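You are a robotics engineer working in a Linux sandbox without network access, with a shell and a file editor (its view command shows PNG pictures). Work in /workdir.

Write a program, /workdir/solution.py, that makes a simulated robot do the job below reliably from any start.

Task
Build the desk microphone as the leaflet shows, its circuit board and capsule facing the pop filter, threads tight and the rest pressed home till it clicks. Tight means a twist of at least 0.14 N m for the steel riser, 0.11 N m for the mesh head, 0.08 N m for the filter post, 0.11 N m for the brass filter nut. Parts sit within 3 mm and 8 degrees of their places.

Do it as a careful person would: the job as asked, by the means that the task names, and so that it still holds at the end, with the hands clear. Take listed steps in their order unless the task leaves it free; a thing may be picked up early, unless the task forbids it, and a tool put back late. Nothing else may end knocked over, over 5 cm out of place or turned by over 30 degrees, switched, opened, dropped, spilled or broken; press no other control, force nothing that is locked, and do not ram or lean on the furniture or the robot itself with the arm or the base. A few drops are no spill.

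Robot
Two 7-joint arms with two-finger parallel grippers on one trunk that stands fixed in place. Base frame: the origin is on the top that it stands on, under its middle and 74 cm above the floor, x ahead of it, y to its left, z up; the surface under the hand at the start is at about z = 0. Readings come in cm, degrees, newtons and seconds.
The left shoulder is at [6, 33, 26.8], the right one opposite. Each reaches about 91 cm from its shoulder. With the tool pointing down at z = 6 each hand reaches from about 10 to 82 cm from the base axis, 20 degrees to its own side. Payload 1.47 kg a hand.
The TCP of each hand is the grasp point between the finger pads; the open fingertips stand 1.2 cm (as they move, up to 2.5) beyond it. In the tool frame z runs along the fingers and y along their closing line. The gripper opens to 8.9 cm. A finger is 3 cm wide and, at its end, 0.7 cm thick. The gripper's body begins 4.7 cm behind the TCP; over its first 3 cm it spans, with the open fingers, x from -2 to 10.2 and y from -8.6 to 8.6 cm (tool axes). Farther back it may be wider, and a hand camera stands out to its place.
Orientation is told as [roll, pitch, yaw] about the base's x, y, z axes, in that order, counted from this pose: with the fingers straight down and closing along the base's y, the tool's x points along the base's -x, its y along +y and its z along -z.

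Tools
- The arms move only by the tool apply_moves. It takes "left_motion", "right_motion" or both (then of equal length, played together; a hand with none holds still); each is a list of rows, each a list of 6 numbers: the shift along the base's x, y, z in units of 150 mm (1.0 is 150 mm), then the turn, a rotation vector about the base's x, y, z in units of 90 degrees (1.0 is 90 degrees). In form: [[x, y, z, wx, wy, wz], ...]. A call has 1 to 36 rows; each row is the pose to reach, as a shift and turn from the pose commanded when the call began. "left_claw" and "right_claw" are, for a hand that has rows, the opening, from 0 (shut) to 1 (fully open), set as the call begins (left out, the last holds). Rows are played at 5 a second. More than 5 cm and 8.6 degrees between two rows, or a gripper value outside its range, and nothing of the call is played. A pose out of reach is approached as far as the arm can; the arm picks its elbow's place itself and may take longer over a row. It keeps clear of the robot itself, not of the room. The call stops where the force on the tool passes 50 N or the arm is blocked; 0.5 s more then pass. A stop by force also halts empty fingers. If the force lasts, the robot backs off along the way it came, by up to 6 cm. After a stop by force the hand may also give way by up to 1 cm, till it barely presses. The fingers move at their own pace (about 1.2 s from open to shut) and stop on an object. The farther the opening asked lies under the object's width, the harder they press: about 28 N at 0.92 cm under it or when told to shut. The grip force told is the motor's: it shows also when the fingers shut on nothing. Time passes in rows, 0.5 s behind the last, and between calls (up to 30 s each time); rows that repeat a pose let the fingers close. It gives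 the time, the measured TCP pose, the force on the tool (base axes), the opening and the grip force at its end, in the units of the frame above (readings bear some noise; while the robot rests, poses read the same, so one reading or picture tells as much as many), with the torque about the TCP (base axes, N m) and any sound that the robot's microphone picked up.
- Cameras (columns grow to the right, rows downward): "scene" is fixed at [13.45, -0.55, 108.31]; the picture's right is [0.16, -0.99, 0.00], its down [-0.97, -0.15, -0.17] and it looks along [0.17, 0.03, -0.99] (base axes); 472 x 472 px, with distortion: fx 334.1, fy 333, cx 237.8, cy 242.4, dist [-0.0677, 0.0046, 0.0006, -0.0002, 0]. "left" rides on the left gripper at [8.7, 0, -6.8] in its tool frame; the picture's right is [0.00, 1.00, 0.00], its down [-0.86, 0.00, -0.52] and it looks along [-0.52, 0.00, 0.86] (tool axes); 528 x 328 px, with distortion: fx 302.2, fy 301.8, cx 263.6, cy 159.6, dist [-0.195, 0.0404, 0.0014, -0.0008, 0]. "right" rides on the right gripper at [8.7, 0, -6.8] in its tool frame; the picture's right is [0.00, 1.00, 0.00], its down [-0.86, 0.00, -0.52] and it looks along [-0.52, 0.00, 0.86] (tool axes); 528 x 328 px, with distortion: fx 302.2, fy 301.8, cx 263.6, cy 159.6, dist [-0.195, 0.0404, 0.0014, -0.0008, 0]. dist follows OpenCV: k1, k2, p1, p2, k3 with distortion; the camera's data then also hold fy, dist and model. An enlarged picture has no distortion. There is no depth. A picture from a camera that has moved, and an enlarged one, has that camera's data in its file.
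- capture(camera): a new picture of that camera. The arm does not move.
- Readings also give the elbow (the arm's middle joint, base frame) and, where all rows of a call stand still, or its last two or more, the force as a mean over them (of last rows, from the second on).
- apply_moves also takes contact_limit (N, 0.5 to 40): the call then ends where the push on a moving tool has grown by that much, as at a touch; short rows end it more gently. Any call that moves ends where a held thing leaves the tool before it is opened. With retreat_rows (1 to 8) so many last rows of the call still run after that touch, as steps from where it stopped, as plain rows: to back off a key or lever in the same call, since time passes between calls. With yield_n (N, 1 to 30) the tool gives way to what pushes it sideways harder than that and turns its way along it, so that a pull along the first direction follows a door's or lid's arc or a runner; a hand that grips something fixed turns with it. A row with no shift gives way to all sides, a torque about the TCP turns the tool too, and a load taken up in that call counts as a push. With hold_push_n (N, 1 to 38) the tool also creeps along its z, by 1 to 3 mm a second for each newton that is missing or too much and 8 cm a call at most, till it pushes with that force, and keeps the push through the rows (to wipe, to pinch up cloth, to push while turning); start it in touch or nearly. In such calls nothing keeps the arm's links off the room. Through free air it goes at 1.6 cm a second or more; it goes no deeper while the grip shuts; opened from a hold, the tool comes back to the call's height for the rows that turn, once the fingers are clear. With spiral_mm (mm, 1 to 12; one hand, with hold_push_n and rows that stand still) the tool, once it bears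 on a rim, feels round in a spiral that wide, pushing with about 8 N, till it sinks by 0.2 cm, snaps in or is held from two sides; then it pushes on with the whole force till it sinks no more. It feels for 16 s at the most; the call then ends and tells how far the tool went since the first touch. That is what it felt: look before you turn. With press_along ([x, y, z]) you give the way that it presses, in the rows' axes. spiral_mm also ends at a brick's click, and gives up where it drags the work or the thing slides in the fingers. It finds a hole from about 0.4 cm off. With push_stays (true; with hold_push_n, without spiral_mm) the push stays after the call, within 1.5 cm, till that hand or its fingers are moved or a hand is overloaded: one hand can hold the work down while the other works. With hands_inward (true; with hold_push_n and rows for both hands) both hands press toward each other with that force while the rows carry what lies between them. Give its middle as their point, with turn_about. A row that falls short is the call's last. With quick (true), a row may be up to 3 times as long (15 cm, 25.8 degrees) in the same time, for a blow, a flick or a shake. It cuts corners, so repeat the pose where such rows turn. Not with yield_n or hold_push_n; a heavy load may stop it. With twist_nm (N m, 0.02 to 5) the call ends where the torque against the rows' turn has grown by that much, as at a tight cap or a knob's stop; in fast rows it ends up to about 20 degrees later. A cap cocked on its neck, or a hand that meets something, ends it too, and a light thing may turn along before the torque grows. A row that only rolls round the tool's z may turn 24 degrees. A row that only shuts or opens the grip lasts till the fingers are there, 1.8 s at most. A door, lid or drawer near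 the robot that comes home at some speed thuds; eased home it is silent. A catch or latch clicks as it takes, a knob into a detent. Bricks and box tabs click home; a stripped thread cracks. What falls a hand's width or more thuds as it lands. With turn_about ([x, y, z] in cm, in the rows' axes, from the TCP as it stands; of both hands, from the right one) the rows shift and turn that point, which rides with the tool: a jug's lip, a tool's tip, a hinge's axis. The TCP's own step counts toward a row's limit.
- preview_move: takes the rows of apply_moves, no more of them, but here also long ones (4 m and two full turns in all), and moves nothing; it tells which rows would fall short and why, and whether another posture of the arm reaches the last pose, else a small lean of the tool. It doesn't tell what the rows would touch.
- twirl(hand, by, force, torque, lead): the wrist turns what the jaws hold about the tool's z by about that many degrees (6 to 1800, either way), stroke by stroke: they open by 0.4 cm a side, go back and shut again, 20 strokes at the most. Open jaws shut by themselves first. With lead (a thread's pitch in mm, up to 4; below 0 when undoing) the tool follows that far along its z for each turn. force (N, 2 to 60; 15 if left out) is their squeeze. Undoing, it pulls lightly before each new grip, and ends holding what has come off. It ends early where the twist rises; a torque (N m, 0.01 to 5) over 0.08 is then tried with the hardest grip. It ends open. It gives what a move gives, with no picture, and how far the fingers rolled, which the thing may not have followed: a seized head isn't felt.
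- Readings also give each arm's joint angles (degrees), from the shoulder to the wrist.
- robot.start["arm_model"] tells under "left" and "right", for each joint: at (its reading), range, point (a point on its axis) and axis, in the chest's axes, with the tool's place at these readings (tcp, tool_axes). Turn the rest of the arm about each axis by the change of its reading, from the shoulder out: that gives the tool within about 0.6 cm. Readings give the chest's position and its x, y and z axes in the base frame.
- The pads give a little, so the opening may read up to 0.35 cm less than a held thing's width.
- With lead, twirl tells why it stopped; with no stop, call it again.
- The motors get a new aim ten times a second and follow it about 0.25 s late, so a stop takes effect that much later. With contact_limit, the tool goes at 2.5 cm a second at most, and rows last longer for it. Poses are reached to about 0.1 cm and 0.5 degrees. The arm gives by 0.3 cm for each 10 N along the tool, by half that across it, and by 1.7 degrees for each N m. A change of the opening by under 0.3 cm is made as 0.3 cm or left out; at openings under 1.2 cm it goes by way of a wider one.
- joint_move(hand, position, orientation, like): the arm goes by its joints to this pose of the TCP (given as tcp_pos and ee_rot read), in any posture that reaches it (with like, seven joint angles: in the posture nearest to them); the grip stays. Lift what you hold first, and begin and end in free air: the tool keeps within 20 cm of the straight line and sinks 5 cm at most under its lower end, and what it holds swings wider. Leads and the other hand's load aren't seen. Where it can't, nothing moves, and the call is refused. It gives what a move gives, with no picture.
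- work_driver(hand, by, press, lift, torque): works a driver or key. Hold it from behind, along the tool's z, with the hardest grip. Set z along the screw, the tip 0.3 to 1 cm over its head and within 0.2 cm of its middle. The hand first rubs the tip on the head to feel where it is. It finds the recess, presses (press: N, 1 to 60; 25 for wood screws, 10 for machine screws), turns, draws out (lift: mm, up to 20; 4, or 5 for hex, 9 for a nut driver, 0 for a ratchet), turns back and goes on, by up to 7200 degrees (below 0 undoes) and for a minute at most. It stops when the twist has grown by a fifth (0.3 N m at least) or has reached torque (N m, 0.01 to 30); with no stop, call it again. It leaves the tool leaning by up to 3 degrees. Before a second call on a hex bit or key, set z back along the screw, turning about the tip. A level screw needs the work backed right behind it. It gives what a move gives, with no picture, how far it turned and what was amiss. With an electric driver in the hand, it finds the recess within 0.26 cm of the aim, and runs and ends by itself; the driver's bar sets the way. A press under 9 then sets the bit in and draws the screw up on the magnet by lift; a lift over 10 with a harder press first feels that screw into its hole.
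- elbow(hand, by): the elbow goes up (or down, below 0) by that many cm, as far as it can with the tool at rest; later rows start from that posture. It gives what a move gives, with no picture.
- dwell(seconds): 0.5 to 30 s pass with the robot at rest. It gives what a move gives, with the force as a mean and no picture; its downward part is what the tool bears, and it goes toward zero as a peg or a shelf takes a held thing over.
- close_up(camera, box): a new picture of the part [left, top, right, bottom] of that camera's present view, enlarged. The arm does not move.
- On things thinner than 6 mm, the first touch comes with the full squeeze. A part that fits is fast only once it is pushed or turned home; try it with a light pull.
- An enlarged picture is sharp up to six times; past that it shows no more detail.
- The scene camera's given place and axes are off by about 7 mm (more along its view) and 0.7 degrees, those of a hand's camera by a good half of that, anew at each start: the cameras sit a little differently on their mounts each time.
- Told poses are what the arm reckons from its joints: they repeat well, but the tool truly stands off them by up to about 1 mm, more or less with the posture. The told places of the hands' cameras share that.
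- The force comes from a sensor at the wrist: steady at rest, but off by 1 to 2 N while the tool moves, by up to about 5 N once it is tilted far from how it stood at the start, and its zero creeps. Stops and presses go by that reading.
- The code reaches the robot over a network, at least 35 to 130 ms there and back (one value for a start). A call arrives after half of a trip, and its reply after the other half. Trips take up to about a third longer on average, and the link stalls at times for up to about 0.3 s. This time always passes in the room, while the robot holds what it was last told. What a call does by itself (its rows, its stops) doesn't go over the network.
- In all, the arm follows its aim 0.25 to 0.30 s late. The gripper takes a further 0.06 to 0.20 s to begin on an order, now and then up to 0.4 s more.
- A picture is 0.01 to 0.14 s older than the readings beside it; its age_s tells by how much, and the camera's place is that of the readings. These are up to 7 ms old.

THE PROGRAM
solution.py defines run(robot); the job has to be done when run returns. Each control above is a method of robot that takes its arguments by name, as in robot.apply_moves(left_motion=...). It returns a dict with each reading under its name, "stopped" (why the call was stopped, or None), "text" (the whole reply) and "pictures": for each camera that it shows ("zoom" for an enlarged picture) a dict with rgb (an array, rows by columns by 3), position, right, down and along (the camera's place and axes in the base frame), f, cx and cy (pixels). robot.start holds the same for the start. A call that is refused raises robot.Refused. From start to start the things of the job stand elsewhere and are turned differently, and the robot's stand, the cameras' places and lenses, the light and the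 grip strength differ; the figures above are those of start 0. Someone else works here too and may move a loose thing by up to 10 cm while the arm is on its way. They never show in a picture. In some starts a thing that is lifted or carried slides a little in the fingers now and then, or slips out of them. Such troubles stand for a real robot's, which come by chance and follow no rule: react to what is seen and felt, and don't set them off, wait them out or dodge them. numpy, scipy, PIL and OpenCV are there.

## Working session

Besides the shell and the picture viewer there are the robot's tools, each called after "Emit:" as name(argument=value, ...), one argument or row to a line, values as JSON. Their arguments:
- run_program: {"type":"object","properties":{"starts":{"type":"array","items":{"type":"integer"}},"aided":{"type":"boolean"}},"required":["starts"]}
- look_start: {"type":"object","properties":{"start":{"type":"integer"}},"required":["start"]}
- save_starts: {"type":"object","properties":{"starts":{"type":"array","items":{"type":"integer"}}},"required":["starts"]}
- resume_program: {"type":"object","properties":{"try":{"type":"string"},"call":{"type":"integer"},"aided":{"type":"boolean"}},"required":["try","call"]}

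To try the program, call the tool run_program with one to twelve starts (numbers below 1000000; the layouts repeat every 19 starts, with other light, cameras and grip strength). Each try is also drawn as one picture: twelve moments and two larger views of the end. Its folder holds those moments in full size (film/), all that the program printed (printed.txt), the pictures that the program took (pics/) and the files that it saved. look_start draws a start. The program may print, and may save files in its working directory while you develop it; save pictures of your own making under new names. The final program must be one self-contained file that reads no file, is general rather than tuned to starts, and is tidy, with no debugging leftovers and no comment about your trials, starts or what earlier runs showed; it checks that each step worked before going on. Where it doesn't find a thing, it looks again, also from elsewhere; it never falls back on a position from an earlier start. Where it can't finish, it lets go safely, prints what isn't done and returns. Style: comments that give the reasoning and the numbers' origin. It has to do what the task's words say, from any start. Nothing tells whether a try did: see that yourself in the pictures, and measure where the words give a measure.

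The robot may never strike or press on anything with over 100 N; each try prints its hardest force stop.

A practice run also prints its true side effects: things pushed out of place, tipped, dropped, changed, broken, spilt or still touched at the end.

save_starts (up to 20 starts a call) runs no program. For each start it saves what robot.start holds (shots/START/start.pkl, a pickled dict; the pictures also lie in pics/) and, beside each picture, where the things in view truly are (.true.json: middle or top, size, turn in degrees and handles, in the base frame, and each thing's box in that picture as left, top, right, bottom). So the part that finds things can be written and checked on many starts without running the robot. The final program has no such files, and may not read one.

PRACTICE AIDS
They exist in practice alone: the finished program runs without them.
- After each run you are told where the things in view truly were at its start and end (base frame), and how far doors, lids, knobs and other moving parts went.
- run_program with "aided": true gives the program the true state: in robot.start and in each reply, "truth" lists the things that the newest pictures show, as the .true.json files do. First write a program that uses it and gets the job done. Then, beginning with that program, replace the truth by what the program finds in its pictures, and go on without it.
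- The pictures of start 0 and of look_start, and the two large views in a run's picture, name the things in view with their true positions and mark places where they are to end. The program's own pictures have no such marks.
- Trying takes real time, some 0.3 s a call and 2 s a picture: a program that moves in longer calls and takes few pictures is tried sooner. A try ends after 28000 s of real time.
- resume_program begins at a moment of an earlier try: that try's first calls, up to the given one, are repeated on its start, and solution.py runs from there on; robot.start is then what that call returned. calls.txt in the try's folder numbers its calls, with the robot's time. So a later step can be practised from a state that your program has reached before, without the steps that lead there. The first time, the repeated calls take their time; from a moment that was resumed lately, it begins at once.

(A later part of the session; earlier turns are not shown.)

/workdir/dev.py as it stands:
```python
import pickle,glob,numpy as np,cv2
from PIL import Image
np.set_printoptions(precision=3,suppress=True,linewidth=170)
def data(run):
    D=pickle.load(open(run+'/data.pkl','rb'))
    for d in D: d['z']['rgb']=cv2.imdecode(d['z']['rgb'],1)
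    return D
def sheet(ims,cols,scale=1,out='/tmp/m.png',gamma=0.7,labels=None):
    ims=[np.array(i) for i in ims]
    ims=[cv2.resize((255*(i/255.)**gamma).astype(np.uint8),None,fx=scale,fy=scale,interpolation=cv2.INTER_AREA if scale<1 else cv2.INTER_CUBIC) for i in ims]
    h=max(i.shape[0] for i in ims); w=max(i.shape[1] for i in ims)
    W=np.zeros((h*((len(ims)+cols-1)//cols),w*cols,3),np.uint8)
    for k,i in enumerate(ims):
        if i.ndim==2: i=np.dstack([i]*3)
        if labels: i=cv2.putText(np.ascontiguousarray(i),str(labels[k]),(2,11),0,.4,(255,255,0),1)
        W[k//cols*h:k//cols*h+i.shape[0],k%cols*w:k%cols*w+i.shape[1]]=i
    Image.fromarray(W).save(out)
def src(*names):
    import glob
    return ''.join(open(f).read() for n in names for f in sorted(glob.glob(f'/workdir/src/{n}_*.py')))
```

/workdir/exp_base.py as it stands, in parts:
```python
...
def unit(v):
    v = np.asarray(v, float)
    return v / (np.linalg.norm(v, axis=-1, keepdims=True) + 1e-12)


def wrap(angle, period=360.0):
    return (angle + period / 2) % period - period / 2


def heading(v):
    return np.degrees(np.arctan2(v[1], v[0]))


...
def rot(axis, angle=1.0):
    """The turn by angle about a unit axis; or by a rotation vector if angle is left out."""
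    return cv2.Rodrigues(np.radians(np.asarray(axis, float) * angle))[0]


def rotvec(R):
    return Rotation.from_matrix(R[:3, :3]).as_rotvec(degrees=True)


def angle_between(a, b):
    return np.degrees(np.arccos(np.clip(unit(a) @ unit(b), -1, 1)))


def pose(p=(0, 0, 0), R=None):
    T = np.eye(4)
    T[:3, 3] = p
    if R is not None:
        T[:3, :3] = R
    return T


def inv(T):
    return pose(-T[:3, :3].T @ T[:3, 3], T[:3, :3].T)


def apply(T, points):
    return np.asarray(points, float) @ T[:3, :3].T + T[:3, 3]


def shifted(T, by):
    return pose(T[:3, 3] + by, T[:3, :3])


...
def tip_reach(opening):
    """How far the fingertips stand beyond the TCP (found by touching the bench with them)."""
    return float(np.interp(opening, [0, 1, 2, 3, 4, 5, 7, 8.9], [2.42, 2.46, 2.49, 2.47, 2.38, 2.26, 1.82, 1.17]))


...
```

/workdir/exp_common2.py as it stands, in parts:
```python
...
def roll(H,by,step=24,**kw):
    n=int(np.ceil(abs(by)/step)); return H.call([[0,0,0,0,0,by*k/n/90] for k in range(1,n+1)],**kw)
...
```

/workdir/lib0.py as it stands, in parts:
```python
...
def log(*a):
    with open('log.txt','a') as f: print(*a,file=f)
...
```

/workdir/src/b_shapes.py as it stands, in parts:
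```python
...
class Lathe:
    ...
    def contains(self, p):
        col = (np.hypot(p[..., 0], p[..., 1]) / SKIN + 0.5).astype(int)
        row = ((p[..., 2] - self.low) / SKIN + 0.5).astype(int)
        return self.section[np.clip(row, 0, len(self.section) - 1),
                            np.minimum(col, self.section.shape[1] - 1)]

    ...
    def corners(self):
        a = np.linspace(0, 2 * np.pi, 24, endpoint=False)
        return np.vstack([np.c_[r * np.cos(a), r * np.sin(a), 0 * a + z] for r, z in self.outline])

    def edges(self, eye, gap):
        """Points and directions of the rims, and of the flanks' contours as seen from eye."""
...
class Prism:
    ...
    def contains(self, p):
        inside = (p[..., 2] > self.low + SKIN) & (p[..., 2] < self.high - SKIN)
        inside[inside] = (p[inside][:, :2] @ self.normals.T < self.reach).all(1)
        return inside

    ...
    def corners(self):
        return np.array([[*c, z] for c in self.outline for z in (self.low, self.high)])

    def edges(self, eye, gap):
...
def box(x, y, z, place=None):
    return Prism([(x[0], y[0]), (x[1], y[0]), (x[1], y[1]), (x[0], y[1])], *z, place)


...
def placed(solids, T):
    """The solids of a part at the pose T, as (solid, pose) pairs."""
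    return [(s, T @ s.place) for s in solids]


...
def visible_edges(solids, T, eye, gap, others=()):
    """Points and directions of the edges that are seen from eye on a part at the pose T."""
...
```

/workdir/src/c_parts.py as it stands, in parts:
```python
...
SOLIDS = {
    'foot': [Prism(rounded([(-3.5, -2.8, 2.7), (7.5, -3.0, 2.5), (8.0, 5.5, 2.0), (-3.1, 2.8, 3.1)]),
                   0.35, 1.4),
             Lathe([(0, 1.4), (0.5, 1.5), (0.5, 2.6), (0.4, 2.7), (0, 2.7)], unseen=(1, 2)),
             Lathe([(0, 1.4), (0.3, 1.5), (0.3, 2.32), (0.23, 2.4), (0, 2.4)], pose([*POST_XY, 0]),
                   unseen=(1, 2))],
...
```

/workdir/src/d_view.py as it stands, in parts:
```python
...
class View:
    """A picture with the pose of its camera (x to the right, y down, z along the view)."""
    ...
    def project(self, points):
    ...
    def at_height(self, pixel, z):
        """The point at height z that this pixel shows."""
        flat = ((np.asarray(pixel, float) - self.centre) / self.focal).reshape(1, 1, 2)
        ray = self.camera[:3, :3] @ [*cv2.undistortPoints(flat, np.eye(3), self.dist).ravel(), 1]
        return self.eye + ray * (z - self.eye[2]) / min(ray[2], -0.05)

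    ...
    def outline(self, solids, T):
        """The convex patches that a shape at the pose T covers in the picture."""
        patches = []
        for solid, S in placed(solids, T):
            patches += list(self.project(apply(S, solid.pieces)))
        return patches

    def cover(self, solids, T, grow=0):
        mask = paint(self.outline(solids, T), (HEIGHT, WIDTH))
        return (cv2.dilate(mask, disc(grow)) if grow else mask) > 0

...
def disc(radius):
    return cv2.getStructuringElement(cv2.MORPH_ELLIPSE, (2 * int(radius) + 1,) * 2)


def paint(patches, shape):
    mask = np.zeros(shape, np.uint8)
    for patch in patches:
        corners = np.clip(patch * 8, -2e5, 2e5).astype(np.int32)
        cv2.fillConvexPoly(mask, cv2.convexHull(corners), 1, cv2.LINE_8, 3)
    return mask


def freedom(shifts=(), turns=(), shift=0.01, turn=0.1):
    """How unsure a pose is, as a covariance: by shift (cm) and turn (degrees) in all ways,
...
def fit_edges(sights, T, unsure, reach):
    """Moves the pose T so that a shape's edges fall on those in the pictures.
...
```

View /tmp/m.png

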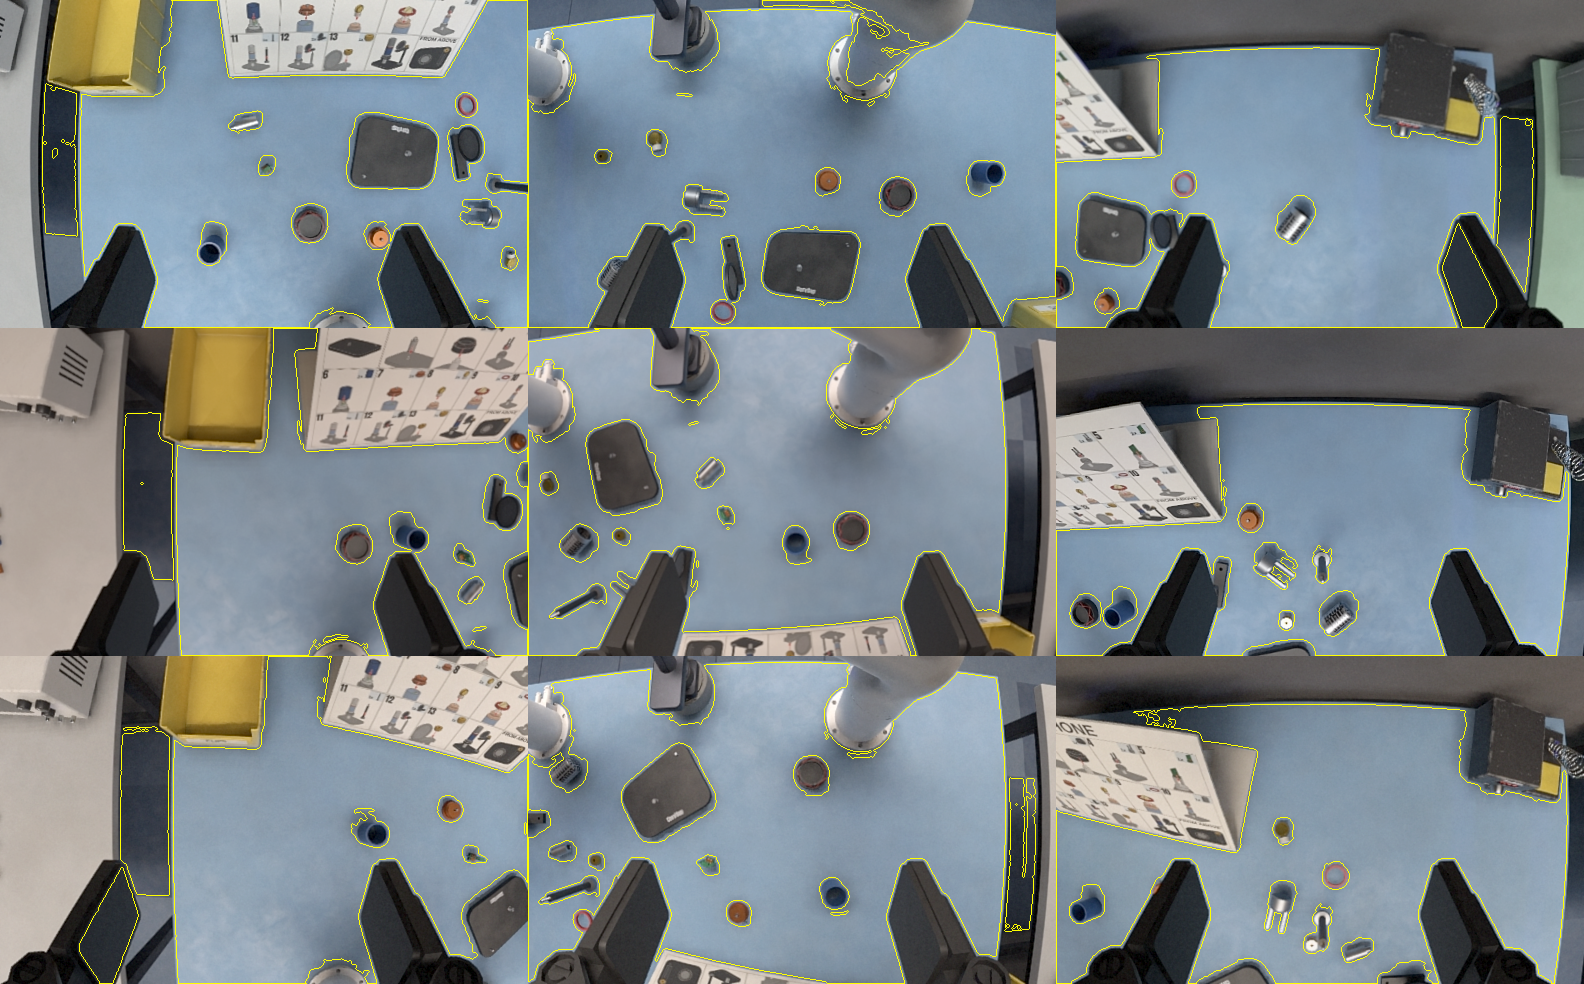

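View /tmp/m2.png

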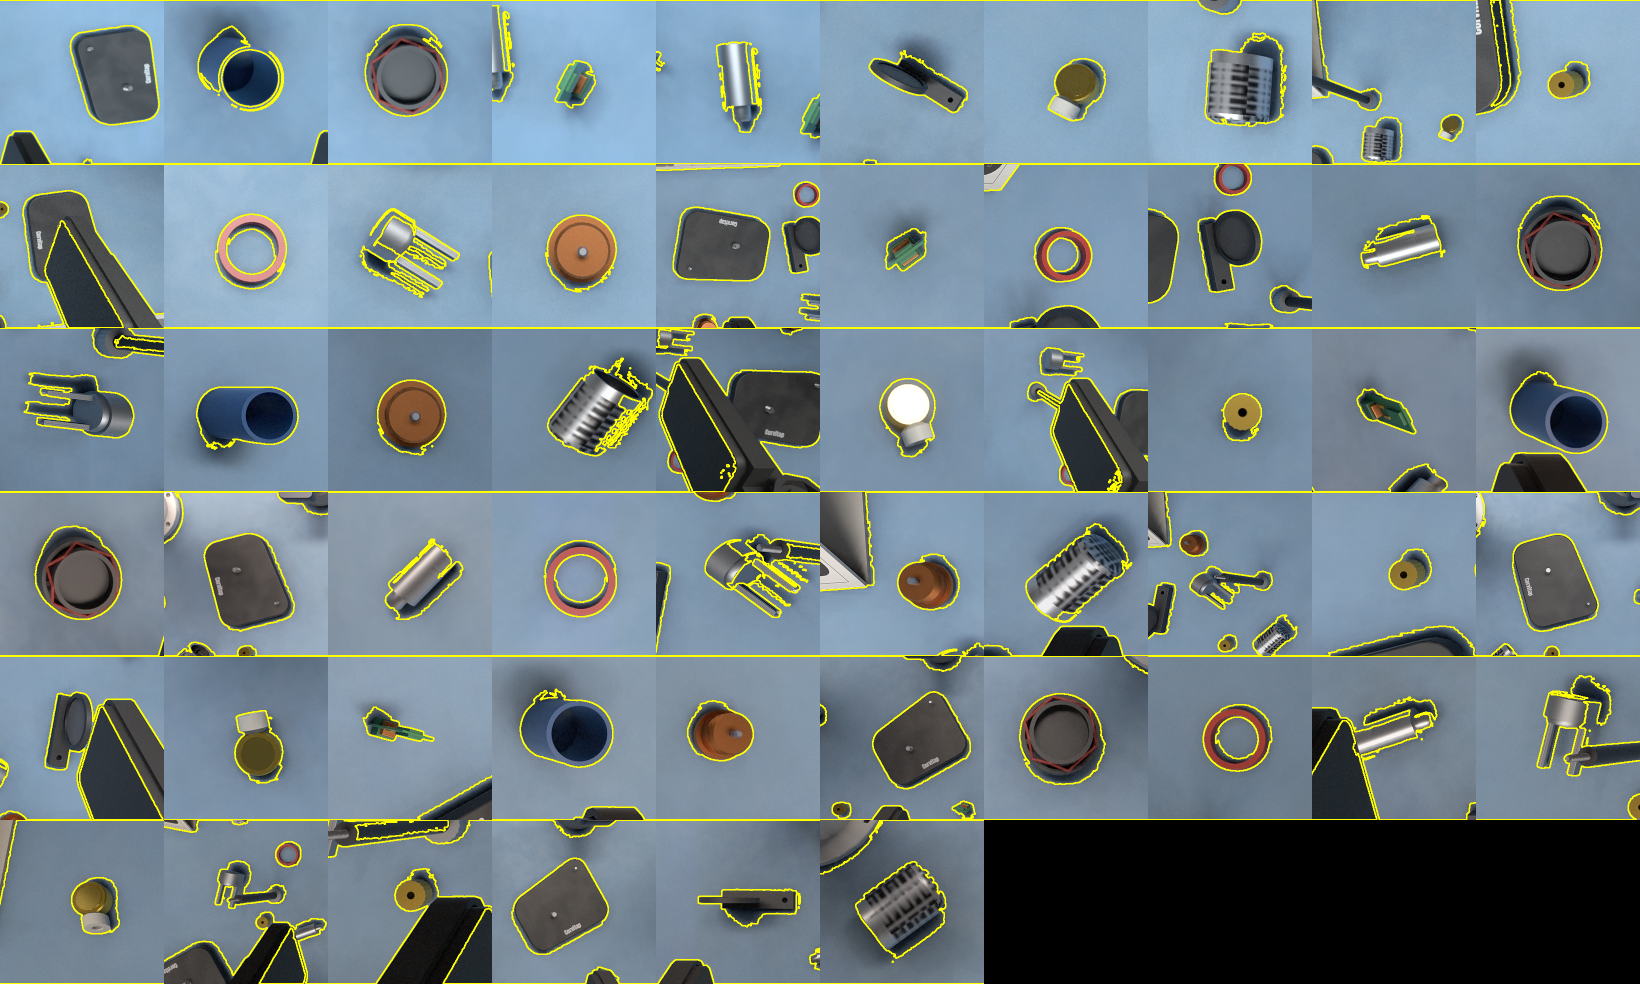

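```bash
cd /workdir && cat >> src/c_parts.py <<'EOF'
ORDER = list(SOLIDS)        # as the leaflet's steps 1 to 13

# Parts that aren't round, with the turns about their own z in which they can lie.
ROLLS = {'foot': (), 'frame': range(0, 180, 30), 'board': (0, 90), 'capsule': (0,), 'filter': (0, 180)}
PERIOD = {'frame': 180, 'board': 180, 'capsule': 180}       # these look the same after half a turn
EITHER_END = ('sleeve', 'ring')                             # plain tubes: either end may be up

# A coloured part's hue (see Colours), and the least share of its outline that shows it.
HUES = {'mount': ('red', 0.01), 'board': ('green', 0.15), 'sleeve': ('blue', 0.15), 'deck': ('orange', 0.2),
        'capsule': ('yellow', 0.03), 'ring': ('red', 0.12), 'nut': ('yellow', 0.1)}


class Part:
    """A part of the kit: its shape, the ways in which it can rest, and where it was last seen."""

    def __init__(self, name):
        self.name, self.solids = name, SOLIDS[name]
        self.T = None           # its pose; None while it is missing
        self.built = False
        self.corners = np.vstack([apply(s.place, s.corners()) for s in self.solids])
        low, high = self.corners.min(0), self.corners.max(0)
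        self.middle, self.size, self.height = (low + high) / 2, np.linalg.norm(high - low), high[2]
        grid = np.mgrid[tuple(slice(a + 0.01, b, 0.12) for a, b in zip(low, high))].reshape(3, -1).T
        filled = grid[np.any([s.contains(apply(inv(s.place), grid)) for s in self.solids], 0)]
        self.balance = filled.mean(0)
        # Points all over it, 0.5 cm apart, stand for it when the hand's room is checked.
        self.cloud = filled[np.unique(np.floor(filled / 0.5), axis=0, return_index=True)[1]]
        self.cloud = np.vstack([self.cloud, self.corners[::3]])
        self.rests = [np.eye(3)] + [R for roll in ROLLS.get(name, (0,)) for R in self.rests_at(roll)]

    def rests_at(self, roll):
        """It can rest on each side of its convex outline that has its balance point above it."""
        turn = rot(Z, roll)
        hull = cv2.convexHull((self.corners @ turn.T)[:, ::2].astype(np.float32))[:, 0]
        balance = (turn @ self.balance)[::2]
        for a, b in zip(hull, np.roll(hull, -1, 0)):
            along = unit(b - a)
            tilt = np.degrees(np.arctan2(along[1], along[0])) % 360
            steady = min((balance - a) @ along, (b - balance) @ along) > 0.1
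            if steady and 5 < tilt < (170 if self.name in EITHER_END else 180.5) and (tilt < 179 or roll == 0):
                yield rot(Y, tilt) @ turn

    def resting(self, R, at):
        """Its pose when it rests, turned by R, with its middle above the point at."""
        p = at - R @ self.middle
        return pose([p[0], p[1], at[2] - (self.corners @ R[2]).min()], R)

    def centre(self, T=None):
        return apply(self.T if T is None else T, self.middle)

    def tilt(self):
        return angle_between(self.T[:3, 2], Z)

    def distance(self, points, T):
        return np.min([s.distance(apply(inv(S), points)) for s, S in placed(self.solids, T)], 0)


EOF
python3 - <<'EOF'
p='/workdir/src/c_parts.py'; s=open(p).read()
s=s.replace("}\n\n\nORDER","}\nORDER"); open(p,'w').write(s)
EOF
cat > src/f_find.py <<'EOF'
# ======================================================================================
# Telling the parts from the bench, and from each other.
# ======================================================================================
BENCH_TINT = np.array([-0.42, -0.19])   # the blue mat's log(R/B) and log(G/B) under white light


def tint_of(rgb, blur):
    logs = np.log(cv2.GaussianBlur(rgb.astype(np.float32), (0, 0), blur) + 6)
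    return logs[..., :2] - logs[..., 2:]


def colour_cast(view):
    """By how much this camera and the light shift all colours; the mat fills most of a wide picture."""
    tint = tint_of(view.rgb, 3)[view.rgb[..., 2] > 60]
    return np.median(tint[tint[:, 0] < np.percentile(tint[:, 0], 10) + 0.2], 0) - BENCH_TINT


class Colours:
    """What a picture's pixels show, at about the given number of pixels per cm."""

    def __init__(self, view, cast, scale, shrink=1.0):
        self.shrink = shrink
        rgb, blocked = (cv2.resize(a, None, fx=shrink, fy=shrink, interpolation=cv2.INTER_AREA)
                        for a in (view.rgb, view.blocked.astype(np.uint8)))
        tint = tint_of(rgb, 0.8) - cast
        strength, hue = np.linalg.norm(tint, axis=2), np.degrees(np.arctan2(tint[..., 1], tint[..., 0])) % 360
        vivid = (strength > 0.35) & (blocked == 0)
        self.hues = {'red': vivid & ((hue < 16) | (hue > 320)), 'orange': vivid & (hue > 14) & (hue < 35),
                     'yellow': vivid & (hue > 33) & (hue < 65), 'green': vivid & (hue > 80) & (hue < 175),
                     'blue': vivid & (hue > 195) & (hue < 230) & (strength > 0.72)}
        # The bench is a wide stretch that is blue and without edges. Shade keeps its tint.
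        off = np.linalg.norm(tint - BENCH_TINT, axis=2)
        light = np.log(cv2.GaussianBlur(rgb.astype(np.float32).mean(2), (0, 0), 1.0) + 10)
        smooth = np.hypot(cv2.Sobel(light, -1, 1, 0), cv2.Sobel(light, -1, 0, 1)) / 8 < 0.04
        plain = ((off < 0.24) & smooth & (blocked == 0)).astype(np.uint8)
        _, labels, stats, _ = cv2.connectedComponentsWithStats(plain, connectivity=4)
        wide = stats[:, cv2.CC_STAT_AREA] > 14 * scale ** 2      # more than fits inside the ring
        wide[0] = False
        self.bench = wide[labels] | ((cv2.dilate(wide[labels].astype(np.uint8), disc(1)) > 0) & (off < 0.24))
        # Evidence of a thing, from -1 to 1. Sharp shadows and mirrored blue say next to nothing.
        usual = np.median(light[self.bench]) if self.bench.any() else 0
        sure = np.maximum((off - 0.12) / 0.15, (light - usual - 0.2) / 0.15)
        shade = np.clip((usual - light - 0.15) / 0.5, 0, 0.7)
        self.evidence = np.where(self.bench, shade - 1, np.clip(sure, 0.25, 1)).astype(np.float32) * (blocked == 0)

    def place(self, patches):
        return [(patch + 0.5) * self.shrink - 0.5 for patch in patches]

    def suits(self, name, mask):
        """Whether the pixels under the mask have the colours of that part."""
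        shares = {hue: where[mask].mean() for hue, where in self.hues.items()}
        hue, least = HUES.get(name, (None, 0))
        foreign = sum(share for other, share in shares.items() if other not in (hue, 'blue'))
        return shares.get(hue, 0) >= least and foreign < (0.25 if hue is None else 0.2 + shares[hue])


def stencil(patches, shape, rim):
    """1 inside a shape and -0.5 in a rim around it: a thing must fill it and end with it."""
    inside = paint(patches, shape)
    return 1.5 * inside.astype(np.float32) - 0.5 * cv2.dilate(inside, disc(rim))


def guesses(part, view, colours, at, spread):
    """Poses within spread of the point at whose outlines match the picture best."""
    scale = view.scale(at) * colours.shrink
    rim, slack = max(2, round(0.35 * scale)), int(spread * scale) + 1
    border = int(part.size * scale * 1.5) + slack + rim
    evidence = cv2.copyMakeBorder(colours.evidence, *[border] * 4, cv2.BORDER_CONSTANT, value=0)
    found = []
    for k, rest in enumerate(part.rests):
        upright = abs(rest[2, 2]) > 0.999
        span = PERIOD.get(part.name, 360 * (part.name in ROLLS)) if upright else 360
        for yaw in np.arange(0, span or 1, 10 if part.size > 9 else 15):
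            R = rot(Z, yaw) @ rest
            rise = part.centre(part.resting(R, at))[2]
            below = view.at_height(view.project(at), rise) * [1, 1, 0] + Z * at[2]
            T = part.resting(R, below)
            patches = colours.place(view.outline(part.solids, T))
            low = np.floor(np.vstack(patches).min(0)).astype(int) - rim - 1
            size = np.ceil(np.vstack(patches).max(0)).astype(int) + rim + 2 - low
            (left, top), (right, bottom) = low + border - slack, low + size + border + slack
            if min(left, top) < 0 or right > evidence.shape[1] or bottom > evidence.shape[0]:
                continue
            shape = stencil([patch - low for patch in patches], size[::-1], rim)
            _, merit, _, best = cv2.minMaxLoc(cv2.matchTemplate(evidence[top:bottom, left:right], shape, cv2.TM_CCORR))
            middle = part.centre(T)
            move = view.at_height(view.project(middle) + (np.array(best) - slack) / colours.shrink, middle[2]) - middle
            found.append((merit, merit / np.abs(shape).sum(), k, yaw, shifted(T, move)))
    found.sort(key=lambda guess: -guess[0])
    kept = []
    for merit, share, k, yaw, T in found:
        if share > 0.25 and merit > 0.7 * found[0][0] and len(kept) < 8 \
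                and all(k != k2 or abs(wrap(yaw - yaw2)) > 25 for k2, yaw2, _ in kept) \
                and sum(k == k2 for k2, _, _ in kept) < 4:
            kept.append((k, yaw, T))
    return [T for _, _, T in kept]


def edges_of(solids, view, others=()):
    """What fit_edges needs to draw a shape for this view, with a point for every five pixels."""
    return view, lambda T: visible_edges(solids, T, view.eye, max(0.08, 5 / view.scale(T[:3, 3])), others)


def on_bench(part, T):
    """The ways in which a resting part can differ from the pose T."""
    lying = abs(T[2, 2]) < 0.999
    turns = [15 * Z] * (lying or part.name in ROLLS) + [15 * T[:3, 2]] * (lying and part.name == 'frame')
    return freedom([X, Y, 0.08 * Z], turns, turn=0.3)


def recognise(parts, view, cast, at, spread):
    """The (merit, part, pose) of every reading of what this picture shows near the point at."""
    readings = []
    shrink = min(1.0, (7 if min(part.size for part in parts) < 16 else 3) / view.scale(at))
    colours = Colours(view, cast, view.scale(at) * shrink, shrink)
    for part in parts:
        for T in guesses(part, view, colours, at, spread):
            if not colours.suits(part.name, paint(colours.place(view.outline(part.solids, T)), colours.bench.shape) > 0):
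                continue
            T, agreed = fit_edges([edges_of(part.solids, view)], T, on_bench(part, T), 0.3)
            shape = stencil(colours.place(view.outline(part.solids, T)), colours.bench.shape, 2)
            filled = (shape * colours.evidence).sum() / max(np.abs(shape).sum(), 1)
            readings.append((agreed + filled, part, T, agreed, filled))
    return sorted(readings, key=lambda reading: -reading[0])


EOF
cat > r1.py <<'EOF'
from dev import *
import sys,time
exec(src('a','b','c','d','e','f'))
MOUNT=pose([8.645,0,-6.74],rot(Y,-31.27)@rot(Z,90))
t0=time.time(); PARTS={n:Part(n) for n in ORDER}; print('init',time.time()-t0)
for n,p in PARTS.items(): print(n,[int(round(angle_between(R[:,2],Z))) for R in p.rests],p.balance.round(2),len(p.cloud))
EOF
python3 r1.py
```

```text
init 0.26508522033691406
foot [0] [2.18 0.62 0.91] 2510
riser [0, 180, 90] [0.   0.   2.31] 248
mount [0, 120, 180, 90] [ 0.   -0.    0.91] 564
frame [0, 109, 180, 90, 90, 90, 90, 90, 90] [0.01 0.02 1.5 ] 408
board [0, 99, 90] [0.   0.03 1.51] 64
sleeve [0, 90] [-0.03 -0.03  2.53] 372
deck [0, 107, 148, 180] [0. 0. 1.] 320
capsule [0, 99, 180] [ 0.01 -0.    1.95] 200
ring [0, 90] [0.01 0.01 0.31] 64
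head [0, 180, 90] [0.01 0.01 3.16] 438
post [0, 94, 180] [0.01 0.01 5.06] 428
filter [0, 97, 180, 97] [ 0.   -4.11  1.83] 476
nut [0, 180, 57, 90] [0.01 0.01 0.8 ] 120
```

```bash
cd /workdir && python3 - <<'EOF'
p='/workdir/src/c_parts.py'; s=open(p).read()
s=s.replace("""            steady = min((balance - a) @ along, (b - balance) @ along) > 0.1
""","""            rise = abs((balance - a) @ (along[::-1] * [1, -1]))
            steady = min((balance - a) @ along, (b - balance) @ along) > 0.17 * rise    # stands a 10 degree tip
""")
open(p,'w').write(s)
EOF
cat > src/g_lens.py <<'EOF'
# ======================================================================================
# The hand as its own camera sees it. The camera sits on its mount up to 1 cm and 0.7
# degrees off its told place, so the true place is worked out from the fingers' outlines.
# ======================================================================================
TOLD_MOUNT = pose([8.645, 0, -6.74], rot(Y, -31.27) @ rot(Z, 90))     # the told camera, in the tool's axes

# Straight stretches of one finger's outline in the tool's axes, with the jaws wide open and shut.
FINGER_EDGES = {
    'open': [((1.70, 5.025, 0.05), (1.70, 5.025, 0.70)), ((0.92, 5.708, -2.05), (0.91, 5.708, -0.45)),
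             ((1.62, 4.64, 0.907), (1.62, 4.94, 0.907)), ((-0.85, 4.44, 1.076), (1.15, 4.44, 1.089)),
             ((-1.464, 4.44, -1.3), (-1.476, 4.44, 0.5))],
    'shut': [((1.69, 0.585, 1.25), (1.69, 0.585, 1.90)), ((0.91, 1.268, -0.85), (0.90, 1.268, 0.75)),
             ((1.61, 0.2, 2.100), (1.61, 0.5, 2.100)), ((0.90, 0.8, 1.134), (0.90, 1.15, 1.134))],
}


def finger_edges(view, state):
    ends = np.array(FINGER_EDGES[state])
    ends = np.vstack([ends, ends * [1, -1, 1]])
    points = np.vstack([np.linspace(a, b, 14) for a, b in ends])
    ways = np.repeat(unit(ends[:, 1] - ends[:, 0]), 14, 0)
    return view, lambda T: (apply(T, points), ways @ T[:3, :3].T)


def finger_solids(opening):
    """The fingers and their knuckles, as far as they stand in the camera's view."""
    tip, half = tip_reach(opening), opening / 2
    return [box(x, sorted(side * (half + np.array(y))), (tip - z[0], tip - z[1])) for side in (-1, 1)
            for x, y, z in (((-1.6, 1.7), (0, 0.6), (4.0, 0)), ((-0.9, 0.95), (0, 1.3), (5.0, 1.2)),
                            ((-1.6, 1.7), (0, 2.2), (7.0, 3.9)), ((-1.6, 1.7), (0, 4.0), (8.0, 5.5)))]


def fit_mount(pictures, mount, reach):
    """The camera's place in the tool's axes that explains these (picture, jaws' state) pairs best."""
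    sights = [finger_edges(View(picture, mount), state) for picture, state in pictures]
    depths = (0, -0.6, 0.6) if reach > 0.2 else (0,)
    T, agreed = max((fit_edges(sights, pose(Z * depth), freedom(shift=0.5, turn=1.0), reach) for depth in depths),
                    key=lambda fit: fit[1])
    return inv(T) @ mount, agreed


EOF
cat > r1.py <<'EOF'
from dev import *
import sys,time
exec(src('a','b','c','d','e','f','g'))
PARTS={n:Part(n) for n in ORDER}
def told(z): return pose(z['position'],np.array([z['right'],z['down'],z['along']]).T)
def mk(d,mount):
    tool=told(d['z'])@inv(TOLD_MOUNT); v=View(d['z'],tool@mount); v.blocked=v.cover(finger_solids(d['w']),tool,int(.1*v.focal[0]/10)); return v
def over(v,part,T):
    im=v.rgb.copy(); P,_=visible_edges(part.solids,T,v.eye,4/v.scale(T[:3,3]))
    for u in v.project(P): cv2.circle(im,(int(round(u[0]*8)),int(round(u[1]*8))),12,(255,255,0),-1,cv2.LINE_AA,3)
    im[v.blocked]=im[v.blocked]//2+np.uint8([100,0,0])
    return im
if __name__=='__main__':
  ims=[];labs=[];obs=[]
  for r in sorted(glob.glob('runs/027_*')):
    D=data(r)
    for h in ('left','right'):
        ds=[d for d in D if d['hand']==h]; g={d['tag']:d for d in ds}
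        m,a0=fit_mount([(g['wide1']['z'],'open')],TOLD_MOUNT,.8)
        fine=[(g['fL']['z'],'open'),(g['fR']['z'],'open'),(g['f0']['z'],'shut')]
        m,a=fit_mount(fine,m,.2); m,a=fit_mount(fine,m,.06)
        cast=colour_cast(mk(g['wide1'],m))
        print(r,h,m[:3,3]-TOLD_MOUNT[:3,3],rotvec(m[:3,:3]@TOLD_MOUNT[:3,:3].T),round(a0,2),round(a,2),cast)
        for d in ds:
            if d['tag'][:2]!='z_': continue
            n=d['tag'][2:]; t=d['truth'][n]; v=mk(d,m); c=np.array(t['centre']); t0=time.time()
            rs=recognise([PARTS[k] for k in (['foot'] if n=='foot' else ORDER[1:])],v,cast,v.at_height(v.project(c),0),1.0)
            if not rs: print('  ',n,'none'); continue
            b=rs[0]; e=b[1].centre(b[2])-c
            alt=[x for x in rs if x[1] is not b[1] or angle_between(x[2][:3,2],b[2][:3,2])>30][:1]
            print('  ',n,'OK ' if b[1].name==n else 'BAD '+b[1].name,e.round(2),int(angle_between(b[2][:3,2],Z)),'yaw',int(wrap(heading(b[2][:3,2] if t['tilt'] else b[2][:3,0])-t['yaw'])) if t['tilt'] or n in ROLLS else '',np.round(b[3:],2),[(x[1].name,int(angle_between(x[2][:3,2],Z)),np.round(x[3:],2).tolist()) for x in alt],'%.1fs'%(time.time()-t0))
            ims.append(over(v,b[1],b[2])[:,100:428]); labs.append(n)
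            if b[1].name==n: obs.append((r,h,n,v.camera@inv(m),b[1].centre(b[2]),c,m))
  sheet(ims,10,.5,labels=labs); pickle.dump(obs,open('/tmp/obs.pkl','wb'))
EOF
python3 r1.py
```

```text
runs/027_start0 left [ 0.474  0.047 -0.298] [-0.274 -0.439  0.146] 0.88 0.97 [-0.142 -0.047]Traceback (most recent call last):
  File "/workdir/r1.py", line 27, in <module>
    rs=recognise([PARTS[k] for k in (['foot'] if n=='foot' else ORDER[1:])],v,cast,v.at_height(v.project(c),0),1.0)
  File "<string>", line 640, in recognise
  File "<string>", line 608, in guesses
cv2.error: OpenCV(4.12.0) /io/opencv/modules/imgproc/src/templmatch.cpp:1168: error: (-215:Assertion failed) (depth == CV_8U || depth == CV_32F) && type == _templ.type() && _img.dims() <= 2 in function 'matchTemplate'
```

View /tmp/m.png

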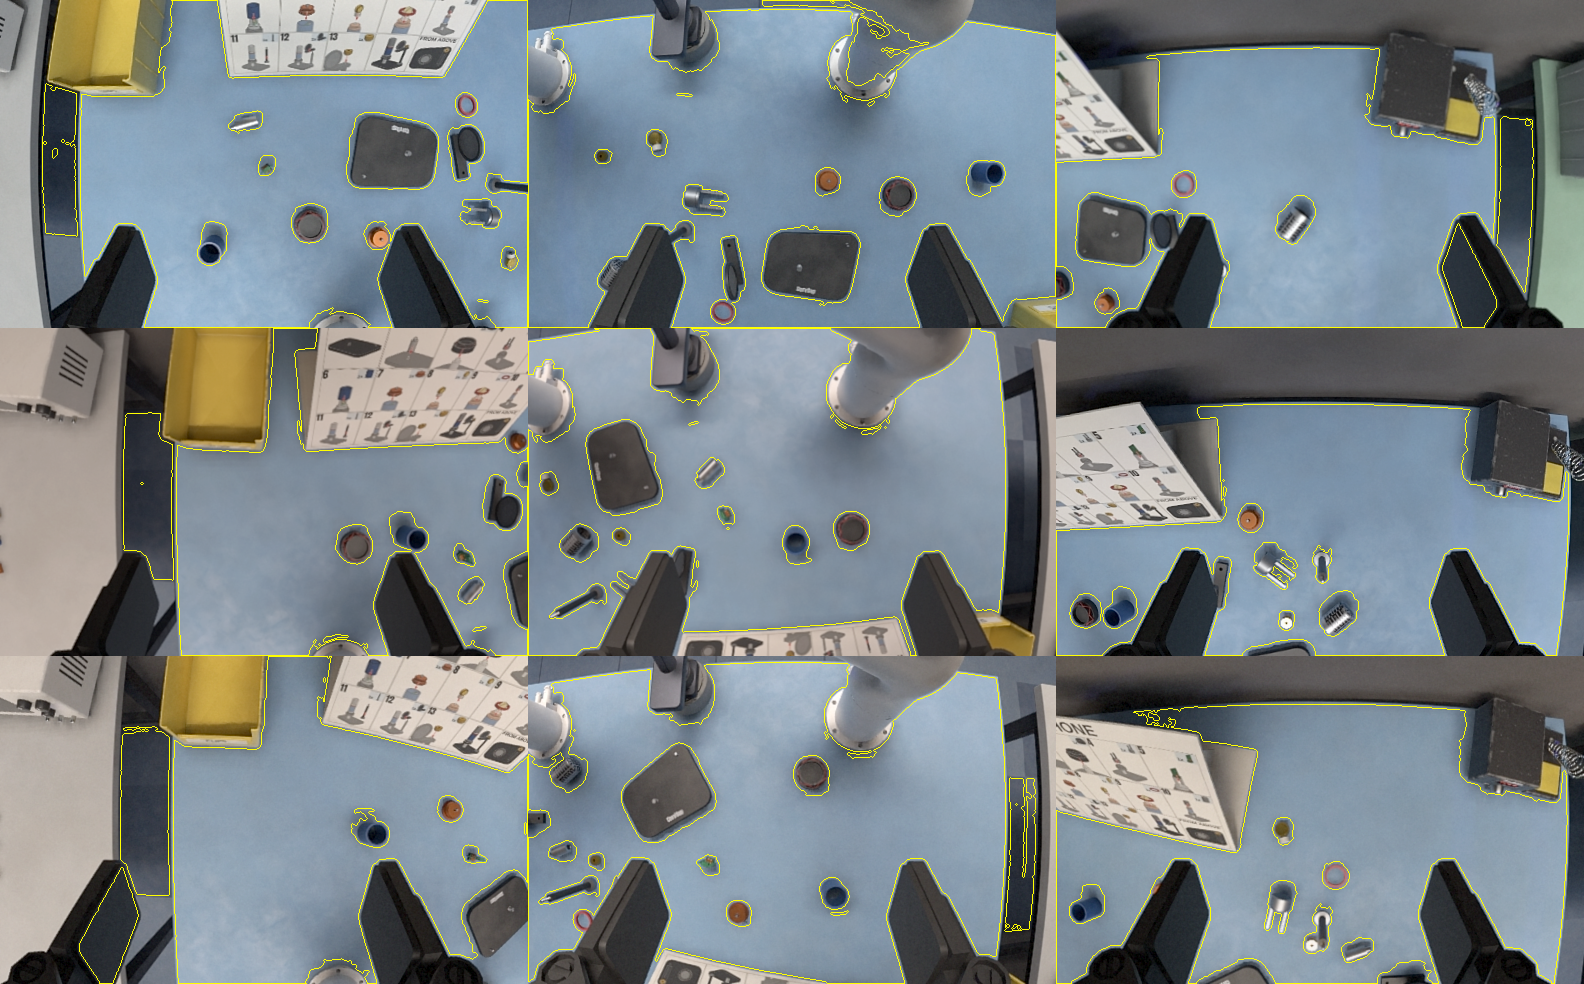

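```bash
cd /workdir && sed -i 's/return 1.5 \* inside.astype(np.float32) - 0.5 \* cv2.dilate(inside, disc(rim))/return (1.5 * inside - 0.5 * cv2.dilate(inside, disc(rim))).astype(np.float32)/' src/f_find.py && python3 r1.py
```

```text
runs/027_start0 left [ 0.474  0.047 -0.298] [-0.274 -0.439  0.146] 0.88 0.97 [-0.142 -0.047]Traceback (most recent call last):
  File "/workdir/r1.py", line 27, in <module>
    rs=recognise([PARTS[k] for k in (['foot'] if n=='foot' else ORDER[1:])],v,cast,v.at_height(v.project(c),0),1.0)
  File "<string>", line 643, in recognise
  File "<string>", line 630, in on_bench
TypeError: can't multiply sequence by non-int of type 'numpy.bool'
```

```bash
cd /workdir && python3 - <<'EOF'
p='/workdir/src/f_find.py'; s=open(p).read()
s=s.replace("""    turns = [15 * Z] * (lying or part.name in ROLLS) + [15 * T[:3, 2]] * (lying and part.name == 'frame')
""","""    turns = [15 * Z * (lying or part.name in ROLLS), 15 * T[:3, 2] * (lying and part.name == 'frame')]
""")
open(p,'w').write(s)
EOF
python3 r1.py
```

```text
runs/027_start0 left [ 0.474  0.047 -0.298] [-0.274 -0.439  0.146] 0.88 0.97 [-0.142 -0.047]
   foot OK  [ 0.27 -0.51 -0.25] 0 yaw 0 [0.84 0.85] [] 0.2s
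   sleeve OK  [ 0.23 -0.09 -0.02] 0 yaw  [0.78 0.84] [('head', 179, [0.68, 0.83])] 1.1s
   mount OK  [ 0.23 -0.09 -0.05] 0 yaw  [0.7  0.88] [('mount', 179, [0.36, 0.87])] 1.2s
   board OK  [ 0.02 -0.19 -0.01] 0 yaw 179 [0.61 0.64] [] 0.4s
   riser OK  [ 0.  -0.2  0. ] 89 yaw -3 [0.36 0.55] [('riser', 89, [0.2, 0.52])] 0.5s
runs/027_start0 right [-0.254 -0.217  0.746] [ 0.162 -0.086  0.186] 0.93 0.97 [-0.023  0.003]
   filter OK  [-0.13  0.11 -0.14] 0 yaw 0 [0.72 0.55] [('frame', 89, [0.29, 0.49])] 0.8s
   capsule OK  [-0.18  0.04  0.04] 98 yaw 6 [0.52 0.8 ] [('nut', 89, [0.35, 0.67])] 0.6s
   head OK  [-0.16  0.09 -0.06] 90 yaw 0 [0.63 0.67] [('riser', 90, [0.33, 0.77])] 1.2s
   post OK  [-0.06  0.1   0.01] 0 yaw  [0.72 0.35] [('post', 93, [0.26, 0.49])] 0.7s
   nut OK  [-0.13  0.1  -0.03] 0 yaw  [0.81 0.81] [('nut', 179, [0.55, 0.82])] 0.6s
   foot OK  [-0.09 -0.41 -0.31] 0 yaw -6 [0.4  0.32] [] 0.1s
   ring OK  [ 0.07 -0.13 -0.03] 0 yaw  [0.79 0.61] [('head', 0, [0.36, 0.45])] 0.6s
   frame OK  [ 0.   -0.09 -0.07] 90 yaw 0 [0.7  0.55] [('riser', 0, [0.22, 0.61])] 0.8s
   deck OK  [ 0.04 -0.09 -0.05] 0 yaw  [0.86 0.87] [('deck', 147, [0.32, 0.87])] 0.4s
runs/027_start1 left [-0.143 -0.142  0.588] [0.123 0.017 0.045] 0.96 0.97 [-0.022 -0.011]
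   foot OK  [-0.1  -0.19 -0.4 ] 0 yaw 0 [0.8  0.87] [] 0.1s
   board OK  [-0.01  0.08  0.01] 0 yaw 0 [0.67 0.7 ] [('nut', 90, [0.41, 0.67])] 0.7s
   ring OK  [-0.12  0.06 -0.07] 0 yaw  [0.87 0.64] [] 0.4s
   filter OK  [-0.14  0.13 -0.1 ] 0 yaw 0 [0.79 0.73] [('head', 90, [0.24, 0.76])] 0.9s
   riser OK  [0.66 0.14 0.01] 90 yaw 0 [0.36 0.59] [('riser', 89, [0.21, 0.6])] 0.7s
   mount OK  [ 0.03  0.06 -0.06] 0 yaw  [0.78 0.87] [('mount', 179, [0.48, 0.87])] 1.2s
   frame OK  [ 0.01  0.19 -0.06] 90 yaw 5 [0.35 0.48] [('riser', 89, [0.23, 0.5])] 0.8s
   sleeve OK  [ 0.15 -0.12 -0.06] 0 yaw  [0.87 0.9 ] [('head', 179, [0.66, 0.9])] 1.0s
   deck OK  [ 0.05 -0.13 -0.04] 0 yaw  [0.78 0.87] [('deck', 147, [0.37, 0.87])] 0.5s
runs/027_start1 right [-0.091 -0.463 -0.039] [0.261 0.146 0.086] 0.93 0.96 [-0.     0.006]
   head BAD riser [ 0.68  1.66 -0.99] 89 yaw -171 [0.32 0.75] [('riser', 90, [0.3, 0.76])] 1.0s
   foot OK  [ 0.17  0.15 -0.27] 0 yaw 0 [0.74 0.76] [] 0.1s
   capsule OK  [ 0.04 -0.4   0.04] 98 yaw -32 [0.36 0.67] [('capsule', 98, [0.15, 0.73])] 0.7s
   post OK  [ 0.04 -0.11 -0.01] 0 yaw  [0.84 0.29] [('riser', 89, [0.34, 0.29])] 0.4s
   nut OK  [-0.01 -0.08  0.02] 0 yaw  [0.7  0.79] [('nut', 179, [0.52, 0.77])] 0.7s
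runs/027_start2 left [ 0.154 -0.158  0.226] [ 0.139  0.004 -0.107] 0.94 0.97 [0.161 0.062]
   board OK  [ 0.   -0.04  0.01] 0 yaw 177 [0.49 0.73] [('board', 98, [0.23, 0.51])] 0.6s
   sleeve OK  [-0.12 -0.02 -0.04] 0 yaw  [0.83 0.78] [('head', 179, [0.7, 0.77])] 1.3s
   mount OK  [-0.11  0.03 -0.05] 0 yaw  [0.76 0.86] [('mount', 179, [0.49, 0.86])] 1.4s
   foot OK  [-0.13 -0.46 -0.31] 0 yaw -3 [0.47 0.85] [] 0.2s
   riser OK  [-0.08 -0.06 -0.01] 90 yaw 0 [0.62 0.59] [('riser', 89, [0.2, 0.55])] 0.7s
runs/027_start2 right [ 0.176 -0.161  0.006] [ 0.351  0.275 -0.011] 0.98 0.98 [0.021 0.005]
   ring OK  [ 0.04  0.16 -0.02] 0 yaw  [0.87 0.55] [('riser', 89, [0.25, 0.36])] 0.6s
   frame OK  [-0.06  0.28 -0.05] 90 yaw 4 [0.34 0.49] [('head', 0, [0.23, 0.46])] 0.9s
   deck OK  [ 0.03  0.15 -0.02] 0 yaw  [0.7  0.88] [('deck', 148, [0.4, 0.86])] 0.5s
   head BAD riser [-0.69  1.25 -1.  ] 89 yaw -12 [0.32 0.77] [('riser', 90, [0.34, 0.72])] 1.2s
   post OK  [0.08 0.16 0.02] 0 yaw  [0.79 0.42] [('post', 94, [0.24, 0.34])] 0.5s
   nut OK  [ 0.06  0.18 -0.  ] 0 yaw  [0.87 0.82] [('nut', 179, [0.55, 0.81])] 0.7s
   foot OK  [-0.2  -0.08 -0.34] 0 yaw -2 [0.61 0.87] [] 0.1s
   filter OK  [-0.12 -0.16 -0.09] 0 yaw 0 [0.84 0.6 ] [('riser', 90, [0.25, 0.61])] 1.0s
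   capsule OK  [-0.18  0.02  0.04] 98 yaw -7 [0.45 0.78] [('nut', 90, [0.25, 0.7])] 0.6s
runs/027_start4 left [-0.584  0.556 -0.117] [ 0.091  0.423 -0.01 ] 0.96 0.96 [0.129 0.054]
   board OK  [ 0.29 -0.06 -0.  ] 0 yaw 0 [0.76 0.7 ] [('board', 89, [0.52, 0.59])] 0.5s
   sleeve OK  [ 0.3  -0.   -0.01] 0 yaw  [0.8  0.88] [('head', 179, [0.72, 0.87])] 1.2s
   deck OK  [ 0.27 -0.05 -0.02] 0 yaw  [0.67 0.88] [('deck', 148, [0.39, 0.87])] 0.5s
   foot OK  [-0.52 -0.19 -0.29] 0 yaw 0 [0.78 0.86] [] 0.2s
   mount OK  [-0.34  0.11 -0.03] 0 yaw  [0.71 0.87] [('mount', 179, [0.42, 0.86])] 1.2s
runs/027_start4 right [-0.265  0.173 -0.528] [-0.065  0.524 -0.181] 0.95 0.97 [0.123 0.059]
   ring OK  [ 0.28 -0.02 -0.04] 0 yaw  [0.84 0.59] [('mount', 89, [0.12, 0.26])] 0.5s
   riser OK  [ 0.38 -0.22  1.4 ] 0 yaw 90 [0.25 0.55] [('riser', 89, [0.22, 0.5])] 0.6s
   frame OK  [ 0.3  -0.02 -0.06] 90 yaw 0 [0.63 0.54] [('riser', 89, [0.3, 0.54])] 0.8s
   capsule OK  [ 0.24 -0.08  0.04] 98 yaw 0 [0.8  0.85] [('nut', 57, [0.35, 0.72])] 0.6s
   post OK  [0.3  0.04 0.01] 0 yaw  [0.77 0.43] [('frame', 89, [0.36, 0.23])] 0.5s
   nut OK  [ 0.25 -0.05 -0.02] 0 yaw  [0.86 0.71] [('nut', 179, [0.47, 0.71])] 0.6s
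   foot OK  [-0.31 -0.   -0.21] 0 yaw 0 [0.79 0.87] [] 0.1s
   filter OK  [-0.24 -0.05 -0.06] 0 yaw 0 [0.81 0.73] [('riser', 90, [0.31, 0.68])] 0.8s
   head BAD riser [-0.67 -0.86 -0.99] 90 yaw -173 [0.32 0.71] [('riser', 89, [0.31, 0.71])] 1.1s
```

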